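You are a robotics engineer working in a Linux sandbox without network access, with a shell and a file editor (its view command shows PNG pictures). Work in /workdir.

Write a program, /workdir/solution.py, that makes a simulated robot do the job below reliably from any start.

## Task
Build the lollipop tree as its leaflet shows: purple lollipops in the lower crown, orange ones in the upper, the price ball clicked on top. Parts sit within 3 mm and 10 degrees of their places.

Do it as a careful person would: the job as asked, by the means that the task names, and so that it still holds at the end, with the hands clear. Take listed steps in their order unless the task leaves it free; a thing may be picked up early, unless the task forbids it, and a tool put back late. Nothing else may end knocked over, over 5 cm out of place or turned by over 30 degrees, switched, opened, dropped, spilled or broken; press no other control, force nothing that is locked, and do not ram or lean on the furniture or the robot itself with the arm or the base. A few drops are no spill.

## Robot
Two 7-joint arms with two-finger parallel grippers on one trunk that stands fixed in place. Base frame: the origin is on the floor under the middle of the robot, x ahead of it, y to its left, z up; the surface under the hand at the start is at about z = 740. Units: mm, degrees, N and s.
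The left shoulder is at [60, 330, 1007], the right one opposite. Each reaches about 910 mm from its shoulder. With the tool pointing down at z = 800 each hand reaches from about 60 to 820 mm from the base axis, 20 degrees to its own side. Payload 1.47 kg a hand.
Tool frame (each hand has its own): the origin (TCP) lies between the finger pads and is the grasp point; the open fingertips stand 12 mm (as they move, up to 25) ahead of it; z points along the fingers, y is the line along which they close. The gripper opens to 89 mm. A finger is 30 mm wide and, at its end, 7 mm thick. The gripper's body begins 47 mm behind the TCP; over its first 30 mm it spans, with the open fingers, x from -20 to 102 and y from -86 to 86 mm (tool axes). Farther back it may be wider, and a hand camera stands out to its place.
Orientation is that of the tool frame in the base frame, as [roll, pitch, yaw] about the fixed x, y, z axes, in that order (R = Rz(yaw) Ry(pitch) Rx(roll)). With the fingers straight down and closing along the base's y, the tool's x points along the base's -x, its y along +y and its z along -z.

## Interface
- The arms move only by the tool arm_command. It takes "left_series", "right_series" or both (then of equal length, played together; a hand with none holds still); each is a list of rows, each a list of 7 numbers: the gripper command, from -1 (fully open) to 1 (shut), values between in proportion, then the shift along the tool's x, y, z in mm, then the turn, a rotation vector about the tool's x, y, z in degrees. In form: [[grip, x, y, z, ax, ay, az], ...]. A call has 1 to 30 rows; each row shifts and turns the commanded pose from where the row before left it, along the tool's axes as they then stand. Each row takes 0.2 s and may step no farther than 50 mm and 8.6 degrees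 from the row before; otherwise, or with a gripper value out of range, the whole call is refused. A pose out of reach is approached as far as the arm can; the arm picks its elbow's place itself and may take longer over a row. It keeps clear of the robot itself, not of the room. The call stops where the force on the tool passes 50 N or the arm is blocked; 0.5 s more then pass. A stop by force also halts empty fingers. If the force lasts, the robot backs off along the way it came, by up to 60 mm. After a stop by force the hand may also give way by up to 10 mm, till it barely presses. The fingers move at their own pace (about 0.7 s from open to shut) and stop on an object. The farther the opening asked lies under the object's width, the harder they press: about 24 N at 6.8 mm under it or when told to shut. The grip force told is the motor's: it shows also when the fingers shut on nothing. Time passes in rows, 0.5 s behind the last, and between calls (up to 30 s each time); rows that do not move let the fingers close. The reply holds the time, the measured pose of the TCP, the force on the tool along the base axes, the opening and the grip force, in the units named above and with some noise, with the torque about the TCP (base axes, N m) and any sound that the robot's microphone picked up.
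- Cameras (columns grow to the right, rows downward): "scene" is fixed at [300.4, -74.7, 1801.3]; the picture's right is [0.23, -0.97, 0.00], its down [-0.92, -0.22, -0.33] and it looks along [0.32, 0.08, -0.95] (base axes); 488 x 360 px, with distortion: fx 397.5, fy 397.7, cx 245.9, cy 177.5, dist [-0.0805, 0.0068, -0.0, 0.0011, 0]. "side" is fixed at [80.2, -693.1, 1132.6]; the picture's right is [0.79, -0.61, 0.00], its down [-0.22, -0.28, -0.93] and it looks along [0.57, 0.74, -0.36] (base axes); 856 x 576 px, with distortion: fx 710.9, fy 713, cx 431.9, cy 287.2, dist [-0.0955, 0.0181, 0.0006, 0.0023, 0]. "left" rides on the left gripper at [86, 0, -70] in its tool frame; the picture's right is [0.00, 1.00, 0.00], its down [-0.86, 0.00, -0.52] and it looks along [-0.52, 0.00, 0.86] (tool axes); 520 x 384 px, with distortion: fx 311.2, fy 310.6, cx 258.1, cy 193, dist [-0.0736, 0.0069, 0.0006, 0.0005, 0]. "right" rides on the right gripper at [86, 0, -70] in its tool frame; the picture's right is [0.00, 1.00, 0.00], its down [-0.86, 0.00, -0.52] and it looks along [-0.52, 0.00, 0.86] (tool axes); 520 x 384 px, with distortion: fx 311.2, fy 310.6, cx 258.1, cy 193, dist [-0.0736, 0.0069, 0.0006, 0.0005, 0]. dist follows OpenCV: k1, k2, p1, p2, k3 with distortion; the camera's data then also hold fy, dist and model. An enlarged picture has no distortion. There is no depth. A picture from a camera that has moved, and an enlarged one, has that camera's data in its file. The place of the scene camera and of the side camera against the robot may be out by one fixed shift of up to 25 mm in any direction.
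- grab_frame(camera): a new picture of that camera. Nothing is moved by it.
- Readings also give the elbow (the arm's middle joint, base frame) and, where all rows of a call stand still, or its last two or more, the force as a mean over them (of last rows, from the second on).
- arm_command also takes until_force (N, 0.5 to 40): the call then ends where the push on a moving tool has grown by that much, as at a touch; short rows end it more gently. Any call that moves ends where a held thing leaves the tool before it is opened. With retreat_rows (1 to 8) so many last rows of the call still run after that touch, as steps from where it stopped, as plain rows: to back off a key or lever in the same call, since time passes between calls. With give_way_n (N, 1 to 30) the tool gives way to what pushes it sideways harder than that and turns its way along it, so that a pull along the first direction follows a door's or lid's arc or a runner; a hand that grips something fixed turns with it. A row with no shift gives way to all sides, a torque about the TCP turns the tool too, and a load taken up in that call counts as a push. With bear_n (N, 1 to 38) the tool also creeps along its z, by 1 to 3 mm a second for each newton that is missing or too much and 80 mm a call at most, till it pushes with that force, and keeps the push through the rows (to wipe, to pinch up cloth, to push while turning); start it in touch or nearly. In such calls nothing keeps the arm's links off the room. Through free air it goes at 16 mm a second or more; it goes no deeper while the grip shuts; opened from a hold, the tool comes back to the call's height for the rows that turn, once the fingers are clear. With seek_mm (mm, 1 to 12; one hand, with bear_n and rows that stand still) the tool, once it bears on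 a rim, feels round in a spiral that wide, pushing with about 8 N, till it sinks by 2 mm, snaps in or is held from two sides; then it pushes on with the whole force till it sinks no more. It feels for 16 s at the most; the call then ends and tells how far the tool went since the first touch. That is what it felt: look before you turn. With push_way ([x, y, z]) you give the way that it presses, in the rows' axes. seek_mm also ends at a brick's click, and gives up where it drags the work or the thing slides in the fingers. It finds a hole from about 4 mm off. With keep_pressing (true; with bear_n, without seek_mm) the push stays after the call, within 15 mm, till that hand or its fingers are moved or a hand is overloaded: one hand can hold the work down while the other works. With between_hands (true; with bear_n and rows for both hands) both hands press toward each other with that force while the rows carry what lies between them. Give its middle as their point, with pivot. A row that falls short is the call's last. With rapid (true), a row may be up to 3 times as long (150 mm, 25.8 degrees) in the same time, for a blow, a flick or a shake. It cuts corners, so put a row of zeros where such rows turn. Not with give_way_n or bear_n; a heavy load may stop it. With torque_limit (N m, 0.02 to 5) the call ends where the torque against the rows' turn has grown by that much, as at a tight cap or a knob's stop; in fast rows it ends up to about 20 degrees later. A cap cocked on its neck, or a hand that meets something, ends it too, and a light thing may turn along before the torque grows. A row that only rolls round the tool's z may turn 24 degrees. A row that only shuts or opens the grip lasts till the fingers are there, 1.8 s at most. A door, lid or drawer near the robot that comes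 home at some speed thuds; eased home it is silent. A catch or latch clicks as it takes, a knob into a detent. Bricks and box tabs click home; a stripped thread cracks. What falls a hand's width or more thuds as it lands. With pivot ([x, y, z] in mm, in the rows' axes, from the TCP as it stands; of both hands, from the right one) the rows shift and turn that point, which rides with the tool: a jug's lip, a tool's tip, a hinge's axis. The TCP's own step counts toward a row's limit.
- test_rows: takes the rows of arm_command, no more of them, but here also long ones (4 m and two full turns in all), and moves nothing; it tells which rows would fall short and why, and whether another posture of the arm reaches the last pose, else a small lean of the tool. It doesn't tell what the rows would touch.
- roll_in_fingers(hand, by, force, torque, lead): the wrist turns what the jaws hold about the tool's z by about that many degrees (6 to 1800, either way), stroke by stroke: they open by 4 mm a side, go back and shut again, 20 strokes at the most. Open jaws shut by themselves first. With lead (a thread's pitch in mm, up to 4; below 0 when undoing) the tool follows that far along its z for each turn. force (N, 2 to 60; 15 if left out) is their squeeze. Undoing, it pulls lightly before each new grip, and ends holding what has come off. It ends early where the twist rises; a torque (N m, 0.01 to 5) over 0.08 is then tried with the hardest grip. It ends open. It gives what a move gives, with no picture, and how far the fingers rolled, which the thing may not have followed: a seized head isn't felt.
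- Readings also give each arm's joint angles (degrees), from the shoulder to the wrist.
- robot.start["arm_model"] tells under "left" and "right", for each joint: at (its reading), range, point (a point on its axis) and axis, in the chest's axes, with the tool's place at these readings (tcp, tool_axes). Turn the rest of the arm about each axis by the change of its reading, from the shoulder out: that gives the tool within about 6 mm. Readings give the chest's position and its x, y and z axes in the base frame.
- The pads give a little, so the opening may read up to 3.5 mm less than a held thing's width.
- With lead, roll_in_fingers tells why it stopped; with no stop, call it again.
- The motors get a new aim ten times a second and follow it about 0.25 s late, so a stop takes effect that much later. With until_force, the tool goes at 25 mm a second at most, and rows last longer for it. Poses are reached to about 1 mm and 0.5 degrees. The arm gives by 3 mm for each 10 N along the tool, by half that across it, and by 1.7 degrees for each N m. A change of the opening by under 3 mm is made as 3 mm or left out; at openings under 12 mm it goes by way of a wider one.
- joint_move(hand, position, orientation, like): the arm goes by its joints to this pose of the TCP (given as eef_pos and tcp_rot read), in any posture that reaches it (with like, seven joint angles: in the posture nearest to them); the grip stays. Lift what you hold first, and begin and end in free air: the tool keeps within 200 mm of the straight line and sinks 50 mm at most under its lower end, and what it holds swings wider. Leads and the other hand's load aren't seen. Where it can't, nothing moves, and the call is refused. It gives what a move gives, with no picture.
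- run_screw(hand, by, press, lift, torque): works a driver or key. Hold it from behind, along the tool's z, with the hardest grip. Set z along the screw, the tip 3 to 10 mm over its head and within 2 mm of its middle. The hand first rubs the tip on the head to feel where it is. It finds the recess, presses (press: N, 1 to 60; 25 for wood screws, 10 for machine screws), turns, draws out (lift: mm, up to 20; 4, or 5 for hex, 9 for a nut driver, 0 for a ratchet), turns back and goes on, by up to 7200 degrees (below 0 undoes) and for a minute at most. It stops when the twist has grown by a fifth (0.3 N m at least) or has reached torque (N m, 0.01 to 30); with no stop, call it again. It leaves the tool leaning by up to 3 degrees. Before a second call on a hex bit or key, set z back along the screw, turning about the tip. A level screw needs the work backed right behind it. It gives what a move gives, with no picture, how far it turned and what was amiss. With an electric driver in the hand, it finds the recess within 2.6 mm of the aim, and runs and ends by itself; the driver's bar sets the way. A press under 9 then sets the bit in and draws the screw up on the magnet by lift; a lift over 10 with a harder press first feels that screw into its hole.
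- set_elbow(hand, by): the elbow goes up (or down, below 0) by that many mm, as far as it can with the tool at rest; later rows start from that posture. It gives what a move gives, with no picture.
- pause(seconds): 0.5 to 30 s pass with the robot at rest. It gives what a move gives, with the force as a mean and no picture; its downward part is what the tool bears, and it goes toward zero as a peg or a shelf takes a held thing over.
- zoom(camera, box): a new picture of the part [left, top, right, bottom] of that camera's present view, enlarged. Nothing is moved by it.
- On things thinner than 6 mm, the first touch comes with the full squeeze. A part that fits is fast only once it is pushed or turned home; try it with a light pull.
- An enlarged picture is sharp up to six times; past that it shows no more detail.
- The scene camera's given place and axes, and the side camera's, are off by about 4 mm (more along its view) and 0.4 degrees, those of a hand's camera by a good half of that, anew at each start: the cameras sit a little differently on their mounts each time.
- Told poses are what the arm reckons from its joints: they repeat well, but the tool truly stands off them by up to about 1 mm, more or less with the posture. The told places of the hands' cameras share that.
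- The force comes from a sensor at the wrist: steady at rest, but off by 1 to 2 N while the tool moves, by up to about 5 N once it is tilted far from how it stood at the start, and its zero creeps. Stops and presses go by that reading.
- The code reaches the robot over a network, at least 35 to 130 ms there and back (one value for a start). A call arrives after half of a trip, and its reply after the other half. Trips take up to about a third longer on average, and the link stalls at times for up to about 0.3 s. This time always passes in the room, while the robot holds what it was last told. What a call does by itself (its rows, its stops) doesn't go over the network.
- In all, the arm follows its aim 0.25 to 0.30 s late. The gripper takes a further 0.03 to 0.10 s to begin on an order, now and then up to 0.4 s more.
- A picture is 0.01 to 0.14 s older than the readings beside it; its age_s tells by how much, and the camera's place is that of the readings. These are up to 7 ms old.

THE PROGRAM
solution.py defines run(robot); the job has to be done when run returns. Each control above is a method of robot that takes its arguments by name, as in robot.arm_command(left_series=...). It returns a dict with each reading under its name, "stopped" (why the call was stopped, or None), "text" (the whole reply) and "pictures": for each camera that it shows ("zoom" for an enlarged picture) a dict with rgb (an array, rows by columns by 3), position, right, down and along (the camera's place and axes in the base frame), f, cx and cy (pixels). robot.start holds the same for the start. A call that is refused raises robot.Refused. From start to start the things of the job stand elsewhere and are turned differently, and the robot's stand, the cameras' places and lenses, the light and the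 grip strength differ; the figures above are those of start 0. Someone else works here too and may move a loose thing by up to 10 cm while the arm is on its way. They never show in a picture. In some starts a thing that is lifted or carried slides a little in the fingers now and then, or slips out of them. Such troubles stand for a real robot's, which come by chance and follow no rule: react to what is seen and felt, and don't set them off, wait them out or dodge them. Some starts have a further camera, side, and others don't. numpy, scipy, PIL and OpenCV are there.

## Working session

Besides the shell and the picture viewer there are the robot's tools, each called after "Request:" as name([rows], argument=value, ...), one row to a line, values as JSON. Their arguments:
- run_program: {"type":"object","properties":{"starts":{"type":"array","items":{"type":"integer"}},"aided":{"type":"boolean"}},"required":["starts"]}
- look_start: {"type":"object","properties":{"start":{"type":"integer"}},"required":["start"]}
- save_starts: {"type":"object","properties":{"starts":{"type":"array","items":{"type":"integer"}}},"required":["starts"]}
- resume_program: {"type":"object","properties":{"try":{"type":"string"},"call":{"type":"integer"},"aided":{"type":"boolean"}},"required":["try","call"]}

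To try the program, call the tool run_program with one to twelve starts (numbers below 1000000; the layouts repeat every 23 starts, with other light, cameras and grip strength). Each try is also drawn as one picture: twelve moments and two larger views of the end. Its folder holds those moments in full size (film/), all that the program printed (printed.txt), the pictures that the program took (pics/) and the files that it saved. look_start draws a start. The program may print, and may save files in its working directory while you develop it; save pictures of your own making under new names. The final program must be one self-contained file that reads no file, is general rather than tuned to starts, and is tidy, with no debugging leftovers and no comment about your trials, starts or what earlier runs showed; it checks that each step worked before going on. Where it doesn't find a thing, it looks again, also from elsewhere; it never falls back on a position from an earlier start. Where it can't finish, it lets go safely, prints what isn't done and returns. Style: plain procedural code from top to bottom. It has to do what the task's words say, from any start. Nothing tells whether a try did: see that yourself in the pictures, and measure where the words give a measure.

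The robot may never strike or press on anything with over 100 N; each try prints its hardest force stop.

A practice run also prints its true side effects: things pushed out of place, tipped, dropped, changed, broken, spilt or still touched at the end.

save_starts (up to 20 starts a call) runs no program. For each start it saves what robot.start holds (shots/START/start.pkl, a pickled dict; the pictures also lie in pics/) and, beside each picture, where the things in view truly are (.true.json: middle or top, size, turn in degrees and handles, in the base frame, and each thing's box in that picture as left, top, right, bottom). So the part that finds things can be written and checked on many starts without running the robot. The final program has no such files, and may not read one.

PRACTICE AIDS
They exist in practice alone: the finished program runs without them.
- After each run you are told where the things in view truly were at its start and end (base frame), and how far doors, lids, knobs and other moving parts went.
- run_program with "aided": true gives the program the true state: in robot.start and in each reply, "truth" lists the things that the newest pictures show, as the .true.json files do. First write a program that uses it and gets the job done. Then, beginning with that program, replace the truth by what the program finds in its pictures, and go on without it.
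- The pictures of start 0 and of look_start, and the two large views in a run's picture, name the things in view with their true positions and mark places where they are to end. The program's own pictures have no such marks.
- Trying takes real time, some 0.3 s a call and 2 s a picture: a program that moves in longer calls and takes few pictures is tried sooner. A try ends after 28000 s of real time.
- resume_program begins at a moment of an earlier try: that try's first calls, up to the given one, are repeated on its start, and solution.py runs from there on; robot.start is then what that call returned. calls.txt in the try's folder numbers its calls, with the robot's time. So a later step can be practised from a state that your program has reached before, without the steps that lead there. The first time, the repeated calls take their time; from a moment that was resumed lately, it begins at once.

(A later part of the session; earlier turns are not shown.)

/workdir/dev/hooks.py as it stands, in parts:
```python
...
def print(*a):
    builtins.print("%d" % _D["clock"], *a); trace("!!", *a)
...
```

```bash
cd /workdir && sed -n 1100,1640p solution.py
```

```text
            continue
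        chain = [options[k]]
        for tool in path[1:]:
            chain.append(None if chain[-1] is None else nearest_posture(arm, tool, chain[-1], 40))
        if chain[-1] is None or hand_gap(parked, path, 50).min() < 0:
            tries[which[k]] = 99
        elif links_gap(solids + parked, arm, np.array(chain)).min() > 15:
            tries[which[k]] = 99
            yield total[k], which[k], options[k]


def go_to_any(cell, arm, tools, costs):
    """Takes the arm to the cheapest tool pose that stands well clear; returns its number, or None."""
    park(cell, other_arm(cell, arm))
    solids = obstacles(cell)
    clear = np.flatnonzero(hand_gap(solids, tools, arm["opening"]) > 22)
    options = best_postures(cell, arm, tools[clear, None], np.asarray(costs)[clear], solids)
    for _, (_, number, joints) in zip(range(4), options):
        if find_route(cell, arm, joints):
            travel(cell, arm, joints)
            return clear[number]
    return None


def hand_pose(yaw, tilt, roll=0.0):
    """A tool turn: fingers down and the camera toward yaw, then tipped so that the camera rises."""
    return turn("z", yaw) @ turn("y", -np.asarray(tilt)) @ turn("x", 180 + np.asarray(roll))


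def camera_tools(eye, target, yaws):
    """The tool poses that set the camera at the eye, facing the target, on the yaw's side of the hand."""
    return frame(eye, np.subtract(target, eye), spot(turn("z", yaws), -1, 0, 0)) @ inv(camera_in_tool() @ turn("z", 90))


def in_sight(tools, points):
    """Whether the hand's camera has the points well inside its picture, for each tool pose."""
    local = place(inv(tools @ camera_in_tool()), points)
    return (np.abs(local[..., 0]) < 0.78 * local[..., 2]) & (np.abs(local[..., 1]) < 0.58 * local[..., 2])


def choose_home(cell, arm):
    """A resting posture, drawn in and turned away from the other arm, from which the camera sees the tree."""
    outward, yaw, tilt = grid([45, 35, 25, 12, 0], span(140, 10), [10, 0, -10, -20])
    tools = (shift(*arm["shoulder"]) @ turn("z", outward * np.sign(arm["shoulder"][1])) @ shift(310, 0, 60)
             @ hand_pose(yaw, tilt))
    costs = (yaw / 120) ** 2 - outward / 8
    if cell["stand"]:
        tree = place(cell["stand"]["pose"], turned([(70, 0), (95, 110), (60, 215)], 6))
        sideways = np.abs(place(inv(tools), tree)[..., 1].mean(-1)) / length(tools[:, :3, 3] - tree.mean(0))
        costs = costs + 40 * (1 - in_sight(tools, tree).mean(-1)) + (sideways / 0.2) ** 2
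    which, options, awkward = postures(arm, tools)
    room = np.minimum(links_gap(cell["room"], arm, options), hand_gap(cell["room"], tools, FULL_OPENING)[which])
    arm["home"] = options[np.argmin(costs[which] + awkward + np.maximum(40 - room, 0))]


def park(cell, arm):
    if length((arm["tool"] - link_poses(arm, arm["home"])[3]) @ [100, 0, 100, 1]) > 5:
        travel(cell, arm, arm["home"])
    if not arm["load"]:
        set_opening(cell, arm, FULL_OPENING)


# ---------------------------------------------------------------- looking round

def sweep(cell, arm, aside=0.0):
    """Yields whole pictures of the arm's half of the table, from near to far."""
    side = np.sign(arm["shoulder"][1])
    set_opening(cell, arm, 0)
    for x, y, ahead, outward in ((420, 300, -80, 20), (520, 220, 20, 0), (640, 250, 100, 70)):
        eye = np.array([x - abs(aside) / 4, side * (y + aside), TABLE + 510])
        target = eye + [ahead, side * (outward - aside / 2), -510]
        if go_to_any(cell, arm, camera_tools(eye, target, [0, -20, 20]), [0, 3, 3]) is not None:
            if arm["table colour"] is None:
                rgb = cell["robot"].grab_frame(camera=arm["name"])["pictures"][arm["name"]]["rgb"]
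                arm["table colour"] = np.median(rgb[:len(rgb) // 2, len(rgb) // 4:-len(rgb) // 4], axis=(0, 1))
            yield look(cell, arm)


def go_above(cell, arm, target, distance, twist=0.0, slant=0.0):
    """Sets the camera over a point, leaning toward the shoulder if it must, and twisted as far as it can."""
    heading = np.degrees(np.arctan2(*(target - arm["shoulder"])[1::-1]))
    lean, aside, yaw = grid([0, 10, 20, 32], span(30, 15), twist + span(30, 10))
    eyes = target + spot(turn("z", heading) @ turn("x", aside) @ turn("y", -lean), 0, 0, distance)
    costs = lean / 3 + np.abs(aside - slant) / 3 + np.abs(yaw - twist) / 12
    return go_to_any(cell, arm, camera_tools(eyes, target, heading + yaw), costs) is not None


def spot_stand(cell, views):
    """The stand's rough pose in whole pictures, or None."""
    found = [fit([view], "stand", shift(*point[:2], TABLE), lying_spread("stand"), reach=20.0)
             for view in views for point in sightings(view, "stand")[:3] if gaps(cell["room"], point, 0) > 5]
    pose, share = max(found, key=lambda entry: entry[1], default=(None, 0))
    return pose if share > 0.3 else None


def move_tree(cell, stand):
    """Gives the stand a new pose, turned the least that its five sides allow, with all that sits on it."""
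    old = cell["stand"]["pose"]
    stand = min(stand @ turn("z", range(0, 360, 72)), key=lambda pose: angle_between(pose[:3, 0], old[:3, 0]))
    for thing in tree_things(cell):
        thing["pose"] = stand @ inv(old) @ thing["pose"]


def others(cell, thing):
    return solids_of([other for other in tree_things(cell) + loose_parts(cell) if other is not thing]) + cell["clutter"]


def sight_stand(cell, arm, twist=0.0):
    """Measures the stand from right above its post, wherever it has got to, and returns that view."""
    stand, known = cell["stand"], middle_of(cell["stand"])
    for attempt in range(6):
        set_opening(cell, arm, FULL_OPENING)
        foot = stand["pose"][:3, 3]
        go_above(cell, arm, foot, 340, twist + 20 * (attempt // 2))
        view = look(cell, arm, corners_of("stand", stand["pose"]), 15)
        pose, share = match_lying(view, "stand", middle_of(stand), others(cell, stand))
        if share < 0.6:
            pose = spot_stand(cell, [look(cell, arm)] if attempt % 3 < 2 else list(sweep(cell, arm, -120)))
        if pose is not None:
            bare = share >= 0.6 and len(tree_things(cell)) == 1
            move_tree(cell, pose if bare else shift(*pose[:3, 3] - foot) @ stand["pose"])
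            if share >= 0.6 and length(pose[:3, 3] - foot) < 10:
                for crown in seated(cell, "wide crown"):
                    pose = match(view, "wide crown", crown["pose"] @ turn("z", span(36, 2)), SEATED_SPREAD)[0]
                    twist = wrap(angle_between(pose[:3, 0], stand["pose"][:3, 0]), 72)
                    if abs(twist) > CROWN_PLAY + 3 or length(middle_of(stand) - known) > 5:
                        move_tree(cell, frame(stand["pose"][:3, 3], UP, pose[:3, 0]))
                return view
    raise RuntimeError("the stand isn't found")


def calibrate(cell, arm):
    """Finds how the camera truly sits on the hand, from three views of the stand at different twists."""
    for _ in range(3):
        views = [sight_stand(cell, arm, twist) for twist in np.sign(arm["shoulder"][1]) * np.array([-65, 0, 65])]
        pose = fit(views, "stand", cell["stand"]["pose"], [9, 9, 1e-3, 1e-3, 1e-3, 1e-3], others(cell, cell["stand"]),
                   mount=[9, 9, 1e-3, 1e-3, 1e-3, 1e-3], reach=8.0)[0]
        pose[2, 3] = TABLE
        pose, share = fit(views, "stand", pose, [9, 9, 0.02, 0.01, 0.01, 3], others(cell, cell["stand"]),
                          mount=[3, 3, 3, 0.25, 0.25, 1e-3], reach=2.0)
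        if share > 0.7:
            arm["mount"] = inv(views[0]["told"]) @ views[0]["camera"]
            return move_tree(cell, pose)
    raise RuntimeError("the %s camera's views of the stand don't agree" % arm["name"])


def map_room(cell, views):
    for view in views:
        view["camera"] = view["told"] @ view["arm"]["mount"]
    cell["bounds"] = find_walls(views)
    cell["room"], cell["clutter"] = room_solids(*cell["bounds"][1:]), find_clutter(views)
    stand = spot_stand(cell, views)
    if stand is None:
        raise RuntimeError("the stand isn't found")
    cell["room"] += find_leaflets(views, cell["bounds"], stand)
    cell["stand"] = cell["stand"] or {"kind": "stand", "pose": stand}


def new_part(kind, pose, eye=None):
    """A part's record. The eye is given where one view alone has placed the part, as lying on the table."""
    return {"kind": kind, "pose": pose, "eye": eye, "seated": False, "clicked": False, "tries": 0}


def seated(cell, kind):
    return [part for part in cell["parts"] if part["kind"] == kind and part["seated"]]


def missing(cell, kind):
    return STEPS.count(kind) - sum(part["kind"] == kind for part in cell["parts"])


def nearest_arm(cell, point):
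    return min(cell["arms"].values(), key=lambda arm: length(arm["shoulder"] - point))


def surround(kind, point, heights):
    """Rings that take in a whole part whose middle is near the point."""
    reach = 95 if kind in CROWN_OF else 25 + 1.6 * SHAPES[kind]["radius"]
    return point + turned([(reach, height) for height in heights], 8)


def sight_propped(cell, kind, eye, point, blockers):
    """Measures from three sides a part that showed from the eye at this point, but may lie on top of something."""
    arm, middle = nearest_arm(cell, point), SHAPES[kind]["middle"]
    points = point + np.arange(-6, 170, 3)[:, None] * unit(eye - point)
    set_opening(cell, arm, FULL_OPENING)
    views = [look(cell, arm, surround(kind, points[15], [-40, 40]), 0)
             for slant in (0, -30, 30) if go_above(cell, arm, points[15], 290, slant, slant)]
    pose, share = match_propped(views, kind, points, blockers) if len(views) > 1 else (None, 0)
    if share < 0.65:
        return None
    lying, share = match_lying(views[0], kind, spot(pose, *middle), blockers)
    return lying if share > 0.7 and length(spot(lying, *middle) - spot(pose, *middle)) < 4 else pose


def may_be_propped(cell, part):
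    return part["eye"] is not None and hidden(part["eye"], middle_of(part)[None], others(cell, part), 8)[0]


def blobs(cell, whole):
    """Yields (kind, point) for each blob in a whole picture that may be a missing part."""
    for kind in sorted(set(STEPS), key=lambda kind: (kind == "spacer", kind)):
        for point in sightings(whole, kind) if missing(cell, kind) else ():
            known = cell["room"][1:] + solids_of([part for part in cell["parts"] if part["kind"] == kind])
            if missing(cell, kind) and not hidden(whole["camera"][:3, 3], point[None], known, 3)[0]:
                yield kind, point


def scan(cell, whole, least_share):
    """Enlarges each blob, and adds the parts whose shapes fit as lying on the table."""
    eye = whole["camera"][:3, 3]
    for kind, point in blobs(cell, whole):
        colourless = kind == "spacer"
        solids = cell["room"][1:] + cell["clutter"] + solids_of(cell["parts"] + [cell["stand"]] * colourless)
        borne = point[0] > cell["bounds"][0] or (abs(point[1]) < 260 and eye[0] < cell["bounds"][0])
        if borne and gaps(solids, point, 0) >= 3 + 5 * colourless:
            view = look(cell, whole["arm"], surround(kind, point, [0]), 0)
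            pose, share = match_lying(view, kind, point, others(cell, None))
            part, corners = new_part(kind, pose, eye), corners_of(kind, pose)
            shows = in_picture(view, corners) & ~hidden(eye, corners, view["fingers"], 0)
            if share > least_share + 0.12 * colourless and shows.mean() > 0.95 and gaps(solids, middle_of(part), 0) > 3:
                cell["parts"].append(part)


def scan_tops(cell, whole, tried):
    """Measures each blob that shows on top of other things, and adds the parts whose shapes fit."""
    eye = whole["camera"][:3, 3]
    for kind, point in blobs(cell, whole):
        untried = all(length(point - other) > 25 for other in tried[kind])
        if untried and hidden(eye, point[None], others(cell, None), 1.5 * SHAPES[kind]["radius"])[0]:
            tried[kind].append(point)
            pose = sight_propped(cell, kind, eye, point, others(cell, None))
            if pose is not None and gaps(solids_of(cell["parts"]), spot(pose, *SHAPES[kind]["middle"]), 0) > 3:
                cell["parts"].append(new_part(kind, pose))


def views_round(cell, point):
    """Yields whole pictures of the table under a point, from three sides."""
    target = np.r_[point[:2], TABLE]
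    arm = min(cell["arms"].values(), key=lambda arm: length(arm["tool"][:3, 3] - target))
    for slant in (0, 30, -30):
        if go_above(cell, arm, target, 400, slant, slant):
            set_opening(cell, arm, FULL_OPENING * (slant == 0))
            yield look(cell, arm)


def find_parts(cell):
    """Looks for the missing parts: where one was lost, then over the whole table and the robot's plate."""
    def both_sweeps(aside):
        return (view for arm in cell["arms"].values() for view in sweep(cell, arm, aside))

    rounds = [(both_sweeps(0), 0.62), (both_sweeps(-130), 0.55), (views_round(cell, [80, 0]), 0.6),
              (both_sweeps(70), 0.52)]
    if cell["lost at"] is not None:
        rounds.insert(0, (views_round(cell, cell["lost at"]), 0.55))
    cell["lost at"], tried = None, {kind: [] for kind in STEPS}
    for views, least_share in rounds:
        seen = []
        while len(cell["parts"]) < len(STEPS) and (view := next(views, None)):
            scan(cell, view, least_share)
            seen.append(view)
        for view in seen:
            scan_tops(cell, view, tried)


def survey(cell):
    """Maps the room, sets both cameras true and finds the parts."""
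    arms = list(cell["arms"].values())
    views = [view for arm in arms for view in sweep(cell, arm)]
    map_room(cell, views)
    for arm in arms:
        choose_home(cell, arm)
    for arm in arms[::-1]:
        calibrate(cell, arm)
    map_room(cell, views)
    for arm in arms:
        choose_home(cell, arm)
    find_parts(cell)


# ---------------------------------------------------------------- planning holds
# A hold is a part's pose in the tool's frame. A plan pairs a hold with a way to take the part from
# where it lies and a way to bring it to a goal: a seat on the tree, or a handier place on the table.

def body_holds(kind, grip, width, extent):
    """Holds on one body of a part, a sphere or a cylinder: (holds, costs, group numbers)."""
    if extent:
        downs = [16, 24] if kind in CROWN_OF else [1, 5, 10, 16, extent - 10]
        ranges = [span(180, 12)[1:], [0], span(180, 18 if width < 20 else 12)[1:], downs, [-8, 0, 8], [4 + width / 8]]
    else:
        skews = span(60, 20) if kind in CROWN_OF else span(30, 30)
        ranges = [span(180, 7.5)[1:], skews, span(180, 12)[1:], [0], [-8, 0, 8],
                  np.array([0.25, 0.32, 0.4]) * width]
    slant, skew, spin, down, across, depth = grid(*ranges)
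    pad = shift(across, 0, tip_reach(width) - depth) @ turn("y", slant) @ turn("x", 180 + skew) @ shift(0, 0, down)
    line = place(pad, np.linspace([0, 0, 0], [0, 0, -extent], 30))
    inside = np.minimum(15.5 - np.abs(line[..., 0]), 19.5 - np.abs(line[..., 2] + 19.5 - tip_reach(width)))
    if extent:
        costs = (13 / (extent * (inside > 0).mean(1) + 0.1)) ** 2 + 12 / width
    else:
        costs = (8 / inside[:, 0]) ** 2 + np.abs(skew) / 10
    groups = np.arange(len(slant)) // np.prod([len(values) for values in ranges[3:]])
    return pad @ turn("z", spin) @ inv(grip), costs, groups


def hold_tables(cell, kind):
    """For each body of a part: the tool's poses in the part's frame, their costs and groups, and the width."""
    if kind not in cell["holds"]:
        cell["holds"][kind] = []
        for grip, width, extent in SHAPES[kind]["grips"]:
            holds, costs, groups = body_holds(kind, grip, width, extent)
            copies = turn("z", range(0, 360, 72)) if length(grip[:2, 3]) else [np.eye(4)]
            for copy in copies:
                cell["holds"][kind].append((copy @ inv(holds), costs, groups, width))
    return cell["holds"][kind]


def approach(tools):
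    """The poses on the way down to each tool pose: the hover, a point straight above it, and the pose."""
    return np.stack([shift(0, 0, 62) @ tools @ shift(0, 0, -40), shift(0, 0, 32) @ tools, tools], 1)


def lowest_point(tools, opening):
    """How far the hand stays over the table."""
    tips = np.transpose(grid([-16, 16], [-opening / 2 - 7, opening / 2 + 7], [25.0], [0]))
    knuckles = np.c_[finger_joints(opening), [12] * 4]
    spheres = np.r_[tips, knuckles, knuckles * [1, -1, 1, 1], HAND_SPHERES + [0, 0, 0, 6]]
    return (tools[:, 2, :3] @ spheres[:, :3].T - spheres[:, 3]).min(1) + tools[:, 2, 3] - TABLE


def tightness(gap, ample):
    return 4 * ramp(gap, ample, 0) ** 2


def grasps(cell, part):
    """The clear grasps of a part, the best of each group: rows of (cost, width, opening), and tool poses."""
    kind, solids, own = part["kind"], obstacles(cell, [part])[1:], solids_of([part])
    rows, poses = [np.zeros((0, 3))], [np.zeros((0, 4, 4))]
    pose = frame(part["pose"][:3, 3], part["pose"][:3, 2]) if kind in ROUND else part["pose"]
    for relative, hold_costs, groups, width in hold_tables(cell, kind):
        downward = np.flatnonzero(relative[:, :3, 2] @ pose[2, :3] < -0.1)
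        tools = pose @ relative[downward]
        for opening in (width + 12, width + 6):
            floor = lowest_point(tools, opening)
            keep = np.flatnonzero(floor > 1.2)
            room = hand_gap(solids, tools[keep], opening)
            for lift, jaws, near in ((0, opening, own), (0, width, solids), (7, opening, solids + own),
                                     (16, opening, solids + own), (32, opening, solids + own)):
                keep, room = keep[room > 0.8], room[room > 0.8]
                room = np.minimum(room, hand_gap(near, shift(0, 0, lift) @ tools[keep], jaws))
            keep, room = keep[room > 0.8], room[room > 0.8]
            costs = hold_costs[downward[keep]] + tightness(room, 6) + tightness(floor[keep], 3)
            order = np.argsort(costs)
            order = order[np.unique(groups[downward[keep[order]]], return_index=True)[1]]
            order = order[hand_gap(solids, approach(tools[keep[order]])[:, 0], opening) > 5]
            rows.append(np.column_stack(np.broadcast_arrays(costs[order], width, opening)))
            poses.append(tools[keep[order]])
            roomy = np.isin(groups[downward], groups[downward[keep[room > 3]]])
            downward, tools = downward[~roomy], tools[~roomy]
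    return np.concatenate(rows), np.concatenate(poses)


def seats_for(cell, kind):
    if kind in SEAT_HEIGHT:
        return [cell["stand"]["pose"] @ shift(0, 0, SEAT_HEIGHT[kind])]
    crowns = [crown["pose"] for crown in seated(cell, CROWN_OF[kind])] + seats_for(cell, CROWN_OF[kind])
    return crowns[0] @ tube_frames(CROWN_OF[kind]) @ shift(0, 0, STICK_LENGTH - TUBE_DEPTH)


def seat_of(cell, part):
    return min(seats_for(cell, part["kind"]), key=lambda seat: length(seat[:3, 3] - part["pose"][:3, 3]))


def next_seat(cell, kind):
    """The pose in which the next part of this kind is built in: the free one farthest from the robot."""
    taken = [seat_of(cell, part) for part in seated(cell, kind)]
    free = [seat for seat in seats_for(cell, kind) if not any(np.allclose(seat, other) for other in taken)]
    return max(free, key=lambda seat: length(seat[:2, 3]))


def nose_of(kind):
    """Where a part's leading end lies on its z axis, and how far it travels from first touch to its seat."""
    if kind in CROWN_OF:
        return -STICK_LENGTH, TUBE_DEPTH
    nose = -NECK_LENGTH if kind == "price ball" else 0.0
    return nose, POST_TOP - SEAT_HEIGHT[kind] - nose


def blindness(kind, hold, width):
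    """A cost for how poorly the hand's own camera can measure a part in this hold."""
    eye, fingers = np.array(CAMERA_PLACE), finger_solids(width)
    if kind in CROWN_OF:
        stick = place(hold, [[0, 0, -STICK_LENGTH], [0, 0, 25 - STICK_LENGTH]])
        unseen = hidden(eye, stick, fingers + [sphere(hold[:3, 3], HEAD_RADIUS)], 1) | ~in_sight(np.eye(4), stick)
        return 3 * unseen.sum() + 2.5 * ramp(abs(unit(stick[0] - eye) @ hold[:3, 2]), 0.6, 0.1)
    if kind in TUBES:
        return 6 * ramp(hidden(eye, corners_of(kind, hold)[::5], fingers, 0).mean(), 0.25, 0.75)
    return 2 * ramp(angle_between(hold[:3, 2], eye), 45, 70) * (kind == "spacer")


def plan_seating(cell, arm, part, hold, width, seat):
    """The best way into a seat with this hold: (cost, posture at the hover, the part's last pose), or None."""
    kind = part["kind"]
    nose, depth = nose_of(kind)
    if width < 10:
        return None
    goals = seat @ turn("z", range(0, 360, 8 if kind in ROUND else 72))
    lifts = np.r_[depth + 35, np.linspace(depth + ENTRY_GAP, 0, int(depth / 16) + 2)]
    paths = goals[:, None] @ shift(0, 0, lifts) @ inv(hold)
    solids = obstacles(cell, [part])
    room = hand_gap(solids, paths[:, -1], width + RELEASE_GAP)
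    room[room > 1.5] = hand_gap(solids, paths[room > 1.5], width + RELEASE_GAP).min(1)
    goals, paths, costs = goals[room > 1.5], paths[room > 1.5], 1.5 * tightness(room[room > 1.5], 8)
    mouth = place(seat, [[0, 0, nose + depth + 2]])
    costs += 3 * (1 - in_sight(paths[:, 1], mouth + turned([(25, -20), (25, 10)], 4)).mean(-1))
    if kind in CROWN_OF:
        sightlines = mouth + np.linspace(0.06, 0.9, 24)[:, None] * (place(paths[:, 1], [CAMERA_PLACE]) - mouth)
        costs += 7 * ramp(gaps(solids, sightlines, 0).min(1, initial=9), 3, -1)
    for cost, number, joints in best_postures(cell, arm, paths[:, [0, -1]], costs, solids):
        return cost + blindness(kind, hold, width), joints, goals[number]
    return None


def plan_laying(cell, arm, part, hold, width, spots):
    """The best way to lay a part down with this hold, given (poses, costs); returns like plan_seating."""
    goals, costs = spots
    fall = np.maximum(1 - lowest_point(goals @ inv(hold), width + 6), 0)
    goals, costs = (shift(0, 0, fall) @ goals)[fall < 15], (costs + fall / 2)[fall < 15]
    paths, solids = approach(goals @ inv(hold)), obstacles(cell, [part])
    keep = np.flatnonzero(hand_gap(solids[1:], paths, width + RELEASE_GAP).min(1) > 4)
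    for cost, number, joints in best_postures(cell, arm, paths[keep][:, [0, -1]], costs[keep], solids):
        return cost, joints, goals[keep[number]]
    return None


def plan_pressing(cell, arm, part, hold, width, seat):
    """The cost of pushing a part that is already on its way into the seat home with this hold, or None."""
    tools = shift(*(seat[:3, 3] - part["pose"][:3, 3])[:, None] * np.linspace(0, 1, 6)) @ part["pose"] @ inv(hold)
    room = hand_gap(obstacles(cell, [part]), tools, width + RELEASE_GAP).min()
    return (1 + tightness(room, 8),) if room > 1.5 and width > 10 else None


def plan_pick(cell, part, plan_onward, goal, arms, bound=np.inf, known=None):
    """The cheapest grasp whose hold also reaches the goal; `known` remembers the holds' onward costs."""
    rows, tools = grasps(cell, part)
    paths, solids, best, known = approach(tools), obstacles(cell, [part]), None, {} if known is None else known
    axes = slice(2 if plan_onward is plan_seating and part["kind"] in ROUND else 0, 4)
    for arm in arms:
        near = np.flatnonzero(length(spot(tools, 0, 0, -250) - arm["shoulder"]) < 730)
        near = near[np.argsort(rows[near, 0])[:1500]]
        moving = 0.7 * ramp(length((paths[near, 0] - arm["tool"]) @ [100, 0, -100, 1]), 10, 40)
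        options = best_postures(cell, arm, paths[near][:, [0, -1]], rows[near, 0] + moving, solids)
        for count, (cost, number, joints) in enumerate(options):
            if cost + 1 > bound or count > (60 if best else 200):
                break
            _, width, opening = rows[near[number]]
            hold = inv(tools[near[number]]) @ part["pose"]
            key = (arm["name"], *np.round(hold[:3, axes], 2).ravel())
            if key not in known:
                known[key] = plan_onward(cell, arm, part, hold, width, goal)
            if known[key] and cost + known[key][0] < bound:
                bound = cost + known[key][0]
                best = {"cost": bound, "arm": arm, "part": part, "joints": joints, "path": paths[near[number]],
                        "width": width, "opening": opening, "onward": plan_onward, "goal": goal}
    return best


def plan_direct(cell, kind):
    """The best plan that takes a loose part of this kind straight to the next seat, or None.

    Parts near the tree go first, parts that have given trouble last.
    """
    seat, best, rank, known = next_seat(cell, kind), None, np.inf, {}
    for part in [part for part in loose_parts(cell) if part["kind"] == kind]:
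        bias = 3 * max(part["tries"] - 1, 0) - 2 * ramp(length(middle_of(part) - middle_of(cell["stand"])), 190, 110)
        plan = plan_pick(cell, part, plan_seating, seat, cell["arms"].values(), min(rank - bias, WORST_COST), known)
        if plan:
            best, rank = plan, plan["cost"] + bias
    return best


def free_points(cell, part):
    """Three points on free stretches of the table, within easy reach and away from the tree."""
    points = np.transpose(grid(np.arange(cell["bounds"][0] + 110, 700, 20), span(400, 20), [TABLE + 12]))
    merit = gaps(obstacles(cell, [part])[1:], points, 0, 110.0) - length(points[:, :2] - [380, 0]) / 15
    merit -= np.maximum(210 - length(points - middle_of(cell["stand"])), 0) / 2
    for _ in range(3):
        point = points[np.argmax(merit)]
        merit[length(points - point) < 130] -= 25
        yield point[:2]


def set_on_table(kind, poses, point):
    """The poses shifted so that the part lies round that point and touches the table."""
    corners = corners_of(kind, poses)
    x, y, _ = ((corners.min(1) + corners.max(1)) / 2).T
    return shift(point[0] - x, point[1] - y, TABLE - corners[..., 2].min(1)) @ poses


def handy_spots(cell, part):
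    """Poses at rest on the table, each with the cost of building the part in from there."""
    kind, arms = part["kind"], cell["arms"].values()
    seat, poses, costs, known = next_seat(cell, kind), [], [], {}
    for point in free_points(cell, part):
        for rest in SHAPES[kind]["rests"]:
            upright = abs(rest[2, 2]) > 0.9
            for pose in set_on_table(kind, turn("z", range(0, 360, 360 if upright else 45)) @ rest, point):
                plan = plan_pick(cell, dict(part, pose=pose), plan_seating, seat, arms, WORST_COST, known)
                poses.append(pose @ turn("z", range(0, 360, 72 if kind in TUBES and not upright else 12)))
                costs.append(np.full(len(poses[-1]), plan["cost"] if plan else 2 * WORST_COST))
    return np.concatenate(poses), np.concatenate(costs)


def any_spots(cell, arm):
    """Poses in which the load touches the table with the hand above it; the lower it lies, the cheaper."""
    kind, turns = arm["load"]["kind"], hand_pose(*grid(span(150, 30), span(60, 15), span(30, 15))) @ arm["hold"]
    poses = np.concatenate([set_on_table(kind, turns, point) for point in free_points(cell, arm["load"])])
    return poses, (spot(poses, *SHAPES[kind]["middle"])[:, 2] - TABLE) / 2


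def plan_relocation(cell, parts):
    """A plan that lays one of the parts down in a handier place, or None."""
    for part in sorted(parts, key=lambda part: part["tries"]):
        if len(grasps(cell, part)[0]):
            plan = plan_pick(cell, part, plan_laying, handy_spots(cell, part), cell["arms"].values())
            if plan:
                return plan
    return None


def plan_clearing(cell, kind):
    """A plan that takes away a part of a later step which the grown tree would hem in, or None."""
    grown = [{"kind": one, "pose": seat} for one in set(STEPS) for seat in seats_for(cell, one)]
    later = dict(cell, clutter=cell["clutter"] + solids_of(grown))
    hemmed = [part for part in loose_parts(cell) if part["kind"] != kind and part["tries"] < 2
              and length(middle_of(part) - middle_of(cell["stand"])) < 180
              and not plan_pick(dict(later, parts=[part]), part, lambda *_: (1,), None, cell["arms"].values(), 14)]
    return plan_relocation(cell, hemmed)


def plan_nudge(cell, part, arms):
```

```bash
cd /workdir && sed -n 1640,2108p solution.py
```

```text
def plan_nudge(cell, part, arms):
    """A plan that rolls a hemmed-in lollipop to its freer side under the shut fingertips, or None."""
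    head, solids = part["pose"][:3, 3], obstacles(cell, [part])
    aside = unit(np.cross(part["pose"][:3, 2], UP))
    aside = max((aside, -aside), key=lambda way: gaps(solids[1:], head + 18 * way, 0))
    offset, yaw, roll = grid(span(9, 3), [0, 90, 180, 270], span(20, 10))
    tips = frame(head, UP, aside) @ shift(offset, 0, HEAD_RADIUS) @ hand_pose(yaw, 0, roll)
    tools = tips @ shift(0, 0, -tip_reach(0))
    paths, costs = approach(tools), (offset + 9) / 3 + np.abs(roll) / 5 + yaw % 180 / 10
    swept = np.concatenate([paths, shift(*np.transpose([-3 * UP, 32 * aside])) @ tools[:, None]], 1)
    clear = np.flatnonzero((hand_gap(solids, swept, 0).min(1) > 1.5) & ((yaw % 180 == 0) | (np.abs(offset) < 4)))
    plans = [{"cost": cost, "arm": arm, "part": part, "joints": joints, "path": paths[clear[number]], "aside": aside}
             for arm in arms
             for cost, number, joints in best_postures(cell, arm, paths[clear][:, [0, -1]], costs[clear], solids)]
    return min(plans, key=lambda plan: plan["cost"], default=None)


def plan_freeing(cell, parts):
    """A plan that makes room round a part that can't be gripped: by taking a neighbour away, or by a nudge."""
    for part in sorted(parts, key=lambda part: part["tries"]):
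        corners = corners_of(part["kind"], part["pose"])
        neighbours = [other for other in loose_parts(cell)
                      if other is not part and gaps(solids_of([other]), corners, 0).min() < 40]
        plan = plan_relocation(cell, neighbours)
        if plan is None and part["kind"] in CROWN_OF:
            plan = plan_nudge(cell, part, cell["arms"].values())
        if plan:
            return plan
    return None


def plan_step(cell, kind):
    """The next plan toward building in a part of this kind, or None. An awkward hold gives way to a regrip."""
    clearing = plan_clearing(cell, kind)
    if clearing:
        return clearing
    direct = plan_direct(cell, kind)
    if direct is None:
        parts = [part for part in loose_parts(cell) if part["kind"] == kind]
        return plan_relocation(cell, parts) or plan_freeing(cell, parts)
    regrip = plan_relocation(cell, [direct["part"]]) if direct["cost"] > 7 and not direct["part"]["tries"] else None
    return regrip if regrip and regrip["cost"] < direct["cost"] + 1 else direct


# ---------------------------------------------------------------- taking and laying down

def confirm(cell, arm, part):
    """Measures a loose part from close by, and its neighbours with it."""
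    kind = part["kind"]
    view = look(cell, arm, corners_of(kind, part["pose"]), 20)
    found = [match(view, kind, part["pose"][None], lying_spread(kind), others(cell, part))]
    if found[0][1] < 0.85:
        found.append(match_lying(view, kind, middle_of(part), others(cell, part)))
    pose, share = max(found, key=lambda entry: entry[1])
    if share < 0.45:
        lose(cell, part, "isn't where it was")
    if part["eye"] is not None or length(pose[:3, 3] - part["pose"][:3, 3]) > 4:
        part["eye"] = view["camera"][:3, 3]
    part["pose"] = pose
    for other in loose_parts(cell):
        if other is not part and in_picture(view, corners_of(other["kind"], other["pose"])).all():
            pose, share = fit([view], other["kind"], other["pose"], lying_spread(other["kind"]), others(cell, other))
            other["pose"] = pose if share > 0.7 else other["pose"]


def measure_hold(cell, arm, free=True):
    """Finds how the load truly sits in the fingers, searching ever wider; tells whether it was made out."""
    kind, tool, pose = arm["load"]["kind"], arm["tool"], arm["tool"] @ arm["hold"]
    for border, slides, enough in ((16, (0, 5), 0.55), (60, (0, 5, 14), 0.4)):
        view = look(cell, arm, corners_of(kind, pose), border)
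        best, share = match_held(view, kind, pose, tool, slides, solids_of(tree_things(cell)), free)
        if share > enough:
            arm["hold"] = inv(tool) @ best
            return True
    return False


def close_on(cell, plan):
    """Goes down from the hover and grips the part."""
    arm, part = plan["arm"], plan["part"]
    hover, above, grasp = plan["path"]
    set_opening(cell, arm, plan["opening"])
    glide(cell, arm, [(hover, 20), (above, 15)])
    reply = glide(cell, arm, [(shift(0, 0, 22) @ grasp, 5), (shift(0, 0, 4) @ grasp, 2.5), (grasp, 1.3)], until_force=5)
    if reply["stopped"] and length(arm["tool"][:3, 3] - grasp[:3, 3]) > 3:
        glide(cell, arm, [(above, 10), (hover, 20)])
        raise RuntimeError("the fingers met something beside the %s" % part["kind"])
    set_opening(cell, arm, 0)
    if not max(plan["width"] - 5, 0.4) < arm["opening"] < plan["width"] + 4:
        let_go(cell, arm, plan["opening"], [above, hover])
        raise RuntimeError("the fingers didn't close on the %s" % part["kind"])
    arm.update({"load": part, "hold": inv(arm["tool"]) @ part["pose"], "held width": plan["width"]})


def hover_over(cell, plan):
    """Takes the hand over the plan's part and looks again; returns a like plan for where the part truly lies."""
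    arm, part = plan["arm"], plan["part"]
    part["tries"] += 1
    park(cell, other_arm(cell, arm))
    set_opening(cell, arm, 60)
    for _ in range(3):
        travel(cell, arm, plan["joints"])
        confirm(cell, arm, part)
        plan = (plan_nudge(cell, part, [arm]) if "aside" in plan
                else plan_pick(cell, part, plan["onward"], plan["goal"], [arm], plan["cost"] + 10))
        if plan is None or may_be_propped(cell, part):
            raise RuntimeError("the %s can't be taken as planned" % part["kind"])
        if posture_change(arm["joints"], plan["joints"]).max() < 25:
            return plan
    travel(cell, arm, plan["joints"])
    return plan


def pick(cell, plan):
    """Grips the part, lifts it and measures it in the fingers."""
    plan = hover_over(cell, plan)
    hover, above, grasp = plan["path"]
    close_on(cell, plan)
    glide(cell, plan["arm"], [(shift(0, 0, 6) @ grasp, 3), (above, 9), (hover, 18)])
    measure_hold(cell, plan["arm"])


def nudge(cell, plan):
    """Touches the part's top with the shut fingers and rolls it aside."""
    plan = hover_over(cell, plan)
    arm, (hover, above, touch) = plan["arm"], plan["path"]
    set_opening(cell, arm, 0)
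    glide(cell, arm, [(hover, 20), (above, 15)])
    glide(cell, arm, [(shift(0, 0, 6) @ touch, 4), (shift(0, 0, -5) @ touch, 0.8)], until_force=2.5)
    pressed = shift(0, 0, -1.5) @ arm["aim"]
    glide(cell, arm, [(pressed, 1), (shift(*32 * plan["aside"]) @ pressed, 2)], until_force=8)
    glide(cell, arm, [(shift(0, 0, 32) @ arm["aim"], 8), (hover, 18)])
    set_opening(cell, arm, 60)
    confirm(cell, arm, plan["part"])


def let_go(cell, arm, opening, way_out):
    if arm["load"]:
        arm["load"]["pose"], arm["load"] = arm["tool"] @ arm["hold"], None
    set_opening(cell, arm, opening)
    glide(cell, arm, zip(way_out, (8, 18)))


def lay_down(cell, arm, spots):
    """Sets the load down gently on the table."""
    part, width = arm["load"], arm["held width"]
    plan = (plan_laying(cell, arm, part, arm["hold"], width, spots)
            or plan_laying(cell, arm, part, arm["hold"], width, any_spots(cell, arm)))
    if plan is None:
        raise RuntimeError("there is no place to lay the %s down" % part["kind"])
    travel(cell, arm, plan[1])
    hover, above, tool = approach((plan[2] @ inv(arm["hold"]))[None])[0]
    glide(cell, arm, [(above, 15)])
    glide(cell, arm, [(shift(0, 0, 12) @ tool, 4), (tool, 1.2)], until_force=4)
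    let_go(cell, arm, width + RELEASE_GAP, [above, hover])
    set_opening(cell, arm, 60)
    confirm(cell, arm, part)


# ---------------------------------------------------------------- building in

def views_at_tree(cell, arm, kind, pose):
    """Enlarged views of a part at the tree by both cameras, each set true on a crown or the stand.

    There are none if neither camera sees the tree where it is known to stand.
    """
    crowns = seated(cell, "narrow crown") + seated(cell, "wide crown")
    anchors = sorted(crowns, key=lambda crown: crown["kind"] != CROWN_OF.get(kind)) + [cell["stand"]]
    focus = place(cell["stand"]["pose"], turned([(10, 100), (10, POST_TOP)], 4))
    focus = np.r_[corners_of(anchors[0]["kind"], anchors[0]["pose"]) if crowns else focus, corners_of(kind, pose)]
    views, anchored = [], False
    for viewer in (arm, other_arm(cell, arm)):
        view = look(cell, viewer, focus)
        if viewer is not arm:
            view["fingers"] += moved(arm["tool"], finger_solids(arm["opening"])) + arm_solids(arm, arm["joints"])[:-1]
        for anchor in anchors:
            blockers = others(cell, anchor) + moved(pose, SHAPES[kind]["solids"])
            spread = SEATED_SPREAD[:3] + [0.05] * 3 if anchor is cell["stand"] else SEATED_SPREAD
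            seen, share = fit([view], anchor["kind"], anchor["pose"], spread, blockers)
            if share > 0.5:
                view["camera"], anchored = anchor["pose"] @ inv(seen) @ view["camera"], True
                break
        if share > 0.5 or viewer is arm:
            views.append(view)
    return views if anchored else []


def sight_load(cell, arm):
    """The load's pose as it is seen against the tree, or None if the tree isn't seen."""
    kind, pose = arm["load"]["kind"], arm["tool"] @ arm["hold"]
    views = views_at_tree(cell, arm, kind, pose)
    if not views:
        return None
    pose = views[0]["camera"] @ inv(views[0]["told"] @ arm["mount"]) @ pose
    seen, share = fit(views, kind, pose, [1.2, 1.2, 1.2, 1, 1, 1], others(cell, None), reach=2.5, pool=max)
    return seen if share > 0.45 else pose


def sight_seat(cell, arm, kind, seat):
    """The pose of a part that sits in the seat or part of the way in, or None if none is seen there."""
    nose, depth = nose_of(kind)
    views, blockers = views_at_tree(cell, arm, kind, seat), others(cell, None)
    if not views:
        return None
    pivot, lean = [0, 0, nose + 10], 4.0 if kind in CROWN_OF else 0.5
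    poses = variants(seat, seat @ shift(*pivot), [0], [0], np.arange(0, depth, 1.5), span(1.5 * lean, 2) * (lean > 1),
                     span(1.5 * lean, 2) * (lean > 1), span(36 * (kind not in ROUND), 4))
    home = poses[length(spot(poses, *pivot) - spot(seat, *pivot)) < 1]
    found = [fit(views, kind, pose, [0.5, 0.5, 1, lean, lean, 3], blockers, seat, pivot=pivot, pool=max)
             for pose in (seat, best_match(views, kind, home), best_match(views, kind, poses))]
    pose, share = found[np.argmax([evidence(views, kind, one, blockers) for one, _ in found] - np.array([0, 2, 12]))]
    return pose if share > 0.45 else None


def sight_twist(cell, arm, kind):
    """Measures how far the crown for this kind of lollipop is turned within its play on the post; 0 if unseen."""
    name, stand = CROWN_OF[kind], cell["stand"]["pose"]
    crown = seated(cell, name)[0]
    load = moved(arm["tool"] @ arm["hold"], SHAPES[kind]["solids"]) if arm["load"] else []
    views, blockers = [look(cell, arm, corners_of(name, crown["pose"]))], others(cell, crown) + load
    found = [fit(views, name, pose, SEATED_SPREAD, blockers) for pose in crown["pose"] @ turn("z", [0, -5, 5])]
    pose, share = found[np.argmax([evidence(views, name, one, blockers) for one, _ in found] - np.array([0, 2, 2]))]
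    known, twist = (wrap(np.degrees(np.arctan2(*one[1::-1, 0])), 72) for one in inv(stand) @ [crown["pose"], pose])
    if share < 0.5:
        return 0.0
    for thing in [crown] + seated(cell, kind):
        thing["pose"] = stand @ turn("z", twist - known) @ inv(stand) @ thing["pose"]
    return twist


def before_seat(pose, seat, kind):
    """The pose right before the seat; a round part is turned about its axis as little as may be."""
    if kind in ROUND:
        seat = frame(seat[:3, 3], seat[:3, 2], pose[:3, 0])
    return seat @ shift(0, 0, nose_of(kind)[1] + ENTRY_GAP)


def line_up(cell, arm, seat):
    """Brings the load right before its seat, by sight; returns its pose there, or None."""
    kind = arm["load"]["kind"]
    ends = [[0, 0, nose_of(kind)[0]], [0, 0, nose_of(kind)[0] + 40]]
    for _ in range(5):
        pose = sight_load(cell, arm)
        if pose is None:
            break
        goal, hold = before_seat(pose, seat, kind), inv(arm["tool"]) @ pose
        miss = length(place(goal, ends) - place(pose, ends)).max()
        glide(cell, arm, [(goal @ inv(pose) @ arm["aim"], 6)])
        if miss < 1.5:
            return arm["tool"] @ hold
        measure_hold(cell, arm)
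    return None


def push_in(cell, arm, pose, seat):
    """Slides the load along its seat's axis, slowly at the mouth and at the end, till it bears or clicks.

    Returns how far it then stands out of its seat.
    """
    part, hold, unloaded = arm["load"], inv(arm["tool"]) @ pose, arm["force"]
    depth, out = nose_of(part["kind"])[1], (inv(seat) @ pose)[2, 3]
    if part["kind"] in CROWN_OF:
        legs = [(5, [(depth - 6, 1.3), (4, 2.5), (-7, 1.0)])]
    elif part["kind"] == "price ball":
        legs = [(9, [(2, 1.3)])] + [(30, [(to, 1.0)]) for to in (-8, -12, -16, -20, -24, -28, -32)]
    else:
        legs = [(8, [(depth - 29, 1.8)]), (15, [(6, 3.5), (-6, 1.3)])]
    start = shift(*-out * seat[:3, 2]) @ arm["aim"]
    for force, stretches in legs:
        way = [(shift(*to * seat[:3, 2]) @ start, step) for to, step in stretches if to < out]
        if way:
            reply = glide(cell, arm, way, until_force=force)
            part["clicked"] = any(sound in (reply.get("heard") or "") for sound in ("snap", "click"))
            if reply["stopped"] or part["clicked"] or length(arm["force"] - unloaded) > 28:
                break
    firmly = length(arm["force"] - unloaded) > 25
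    if length(arm["aim"][:3, 3] - arm["tool"][:3, 3]) > 1:
        glide(cell, arm, [(arm["tool"], 3)])
    before = arm["hold"]
    measure_hold(cell, arm, free=False)
    out = (inv(seat) @ arm["tool"] @ (hold + arm["hold"] - before))[2, 3]
    part["clicked"] |= firmly and out < 1.5
    return out


def leave_in_seat(cell, arm, way_out):
    """Lets go of a part in its seat. With a lollipop, the hand first turns its crown back to the middle of the play."""
    kind, stand = arm["load"]["kind"], cell["stand"]["pose"]
    for _ in range(3 * (kind in CROWN_OF)):
        twist = sight_twist(cell, arm, kind)
        if abs(twist) < 0.6:
            break
        back, eased = stand @ turn("z", -twist) @ inv(stand), arm["aim"] @ shift(*1.5 * arm["hold"][:3, 2])
        if glide(cell, arm, [(eased, 2), (back @ eased, 1.5), (back @ arm["aim"], 1)], until_force=8)["stopped"]:
            break
        way_out = back @ way_out
    let_go(cell, arm, arm["held width"] + RELEASE_GAP, way_out)


def press_home(cell, parts):
    """Grips the handiest of these parts on the tree again and seats it anew; returns the arm that did."""
    plans = [plan_pick(cell, part, plan_pressing, seat_of(cell, part), cell["arms"].values()) for part in parts]
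    plan = min(filter(None, plans), key=lambda plan: plan["cost"], default=None)
    if plan is None:
        raise RuntimeError("the %s can't be gripped on the tree" % parts[0]["kind"])
    arm, part, (hover, above, _) = plan["arm"], plan["part"], plan["path"]
    park(cell, other_arm(cell, arm))
    travel(cell, arm, plan["joints"])
    close_on(cell, plan)
    push_in(cell, arm, part["pose"], seat_of(cell, part))
    leave_in_seat(cell, arm, [above, hover])
    return arm


def check_seat(cell, arm, part, seat):
    """Looks whether the part is at its seat. One that stands proud is pressed home; a ring that hangs stays loose."""
    kind = part["kind"]
    for _ in range(3):
        cell["parts"] = [other for other in cell["parts"] if other is not part]
        pose = sight_seat(cell, arm, kind, seat)
        if pose is None:
            return False
        out = (inv(seat) @ pose)[2, 3]
        part.update(pose=pose, seated=kind in ROUND or out < nose_of(kind)[1] - 25)
        cell["parts"].append(part)
        if not part["seated"] or (out < 2.2 and (part["clicked"] or kind != "price ball")):
            return True
        arm = press_home(cell, [part])
    raise RuntimeError("the %s isn't seen to go home" % kind)


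def build_in(cell, arm):
    """Takes the load to the next seat and puts it in; tells whether the hold allowed that."""
    part, width = arm["load"], arm["held width"]
    kind = part["kind"]
    depth, offsets = nose_of(kind)[1], [0, 0, 1, -1, 2, -2]
    for _ in range(10):
        plan = plan_seating(cell, arm, part, arm["hold"], width, next_seat(cell, kind))
        if plan is None or not offsets:
            return False
        _, joints, seat = plan
        travel(cell, arm, joints)
        hover, planned = arm["aim"], arm["hold"]
        if not measure_hold(cell, arm) and kind not in TUBES:
            return False
        if length((arm["hold"] - planned) @ [0, 0, -80, 1]) > 6:
            continue
        sightline = unit(spot(inv(seat) @ arm["tool"], *CAMERA_PLACE) * [1, 1, 0])
        offset = shift(*2.5 * offsets[0] * sightline) if kind in ROUND else turn("z", 7 * offsets[0])
        pose = line_up(cell, arm, seat @ offset)
        if pose is None:
            glide(cell, arm, [(hover, 10)])
            sight_stand(cell, other_arm(cell, arm))
            park(cell, other_arm(cell, arm))
            continue
        entry = arm["aim"]
        out = push_in(cell, arm, pose, seat)
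        if (-3.5 if kind in CROWN_OF else -6) < out < (3.5 if kind in ROUND else depth - 31):
            leave_in_seat(cell, arm, [shift(*24 * seat[:3, 2]) @ arm["aim"], hover])
            found = check_seat(cell, arm, part, seat_of(cell, part) if kind in CROWN_OF else seat)
            if not found:
                lose(cell, part, "isn't seen in its seat")
            return True
        offsets.pop(0)
        glide(cell, arm, [(entry, 4), (hover, 10)])
    return False


def recover(cell, kind):
    """Finds the parts that have gone missing: on the tree, if one was lost near it, or on the table."""
    if cell["lost at"] is not None and length((cell["lost at"] - middle_of(cell["stand"]))[:2]) < 130:
        for arm in cell["arms"].values():
            if missing(cell, kind):
                sight_stand(cell, arm)
                check_seat(cell, arm, new_part(kind, None), next_seat(cell, kind))
    find_parts(cell)


def do_step(cell, kind):
    """Does the next thing toward building in a part of this kind."""
    arm = next((arm for arm in cell["arms"].values() if arm["load"]), None)
    if arm is None:
        parts = [part for part in loose_parts(cell) if part["kind"] == kind]
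        if cell["lost at"] is not None or not parts:
            return recover(cell, kind)
        for part in [part for part in loose_parts(cell) if may_be_propped(cell, part)]:
            pose = sight_propped(cell, part["kind"], part["eye"], middle_of(part), others(cell, part))
            part.update(pose=part["pose"] if pose is None else pose, eye=None)
        plan = plan_step(cell, kind)
        if plan is None:
            lose(cell, parts[0], "can't be taken where it seems to lie")
        if "aside" in plan:
            return nudge(cell, plan)
        pick(cell, plan)
        arm = plan["arm"]
        if plan["onward"] is plan_laying:
            return lay_down(cell, arm, plan["goal"])
    if arm["load"]["kind"] != kind or not build_in(cell, arm):
        lay_down(cell, arm, handy_spots(cell, arm["load"]))


# ---------------------------------------------------------------- the job

def new_cell(robot):
    """What is known at the start. Till the room has been seen, the arms stay close to the shoulders."""
    cell = {"robot": robot, "arms": {}, "room": room_solids(1000, -530, 530), "clutter": [], "parts": [],
            "stand": None, "lost at": None, "holds": {}}
    for hand in ("left", "right"):
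        cell["arms"][hand] = {**arm_links(robot.start, hand), "name": hand, "mount": np.eye(4),
                              "table colour": None, "grip": -1.0, "load": None, "refused": [], "shunned": []}
    take_readings(cell, robot.start)
    for arm in cell["arms"].values():
        arm["aim"] = arm["tool"]
        choose_home(cell, arm)
    return cell


def steps_left(cell):
    return [kind for number, kind in enumerate(STEPS) if STEPS[:number].count(kind) >= len(seated(cell, kind))]


def inspect(cell):
    """Looks at the finished tree from above, and tells whether all sits right. A turned crown is set straight."""
    arm = nearest_arm(cell, middle_of(cell["stand"]))
    sight_stand(cell, arm)
    go_above(cell, arm, cell["stand"]["pose"][:3, 3], 400)
    askew = [kind for kind in CROWN_OF if abs(sight_twist(cell, arm, kind)) > 1.6]
    for part in [part for part in cell["parts"] if part["kind"] in ROUND]:
        go_above(cell, arm, cell["stand"]["pose"][:3, 3], 400)
        if not check_seat(cell, arm, part, seat_of(cell, part)):
            lose(cell, part, "is no longer seen in its seat")
    for kind in askew:
        press_home(cell, seated(cell, kind))
    return not askew


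def withdraw(cell):
    """Lays down what a hand still holds, and takes both hands away from the table."""
    for arm in sorted(cell["arms"].values(), key=lambda arm: not arm["load"]):
        try:
            if arm["load"]:
                lay_down(cell, arm, any_spots(cell, arm))
            park(cell, arm)
        except (RuntimeError, cell["robot"].Refused) as trouble:
            print("While withdrawing:", trouble)


def run(robot):
    cell = new_cell(robot)
    surveyed = inspected = False
    fewest, tries = len(STEPS), 0
    while not inspected and tries < 12:
        try:
            if not surveyed:
                survey(cell)
                surveyed = True
            elif steps_left(cell):
                do_step(cell, steps_left(cell)[0])
            else:
                inspected = inspect(cell)
        except (RuntimeError, robot.Refused) as trouble:
            print("Trying again:", trouble)
        tries = 0 if len(steps_left(cell)) < fewest else tries + 1
        fewest = min(fewest, len(steps_left(cell)))
    withdraw(cell)
    if inspected:
        print("The tree is built.")
    else:
        print("Not done:", ", ".join(steps_left(cell) or ["the last check of the tree"]))
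```

```bash
cd /workdir && python3 - <<'E'
import ast,re
s=open('solution.py').read()
t=ast.parse(s)
names=[]
for n in t.body:
    if isinstance(n,ast.FunctionDef): names.append(n.name)
    elif isinstance(n,ast.Assign):
        for x in ast.walk(n.targets[0]):
            if isinstance(x,ast.Name): names.append(x.id)
print('unused',[n for n in names if len(re.findall(r'\b'+n+r'\b',s))<2])
for f in ast.walk(t):
    if isinstance(f,ast.FunctionDef):
        st={x.id for x in ast.walk(f) if isinstance(x,ast.Name) and isinstance(x.ctx,ast.Store)}|{a.arg for a in f.args.args}
        ld={x.id for x in ast.walk(f) if isinstance(x,ast.Name) and isinstance(x.ctx,ast.Load)}
        u=st-ld-{'_'}
        if u: print(f.name,u)
E
cp solution.py old/final_3.py; md5sum solution.py
```

```text
unused []
plan_pressing {'arm'}
7a87efde146bce33cbd696466747527b  solution.py
```

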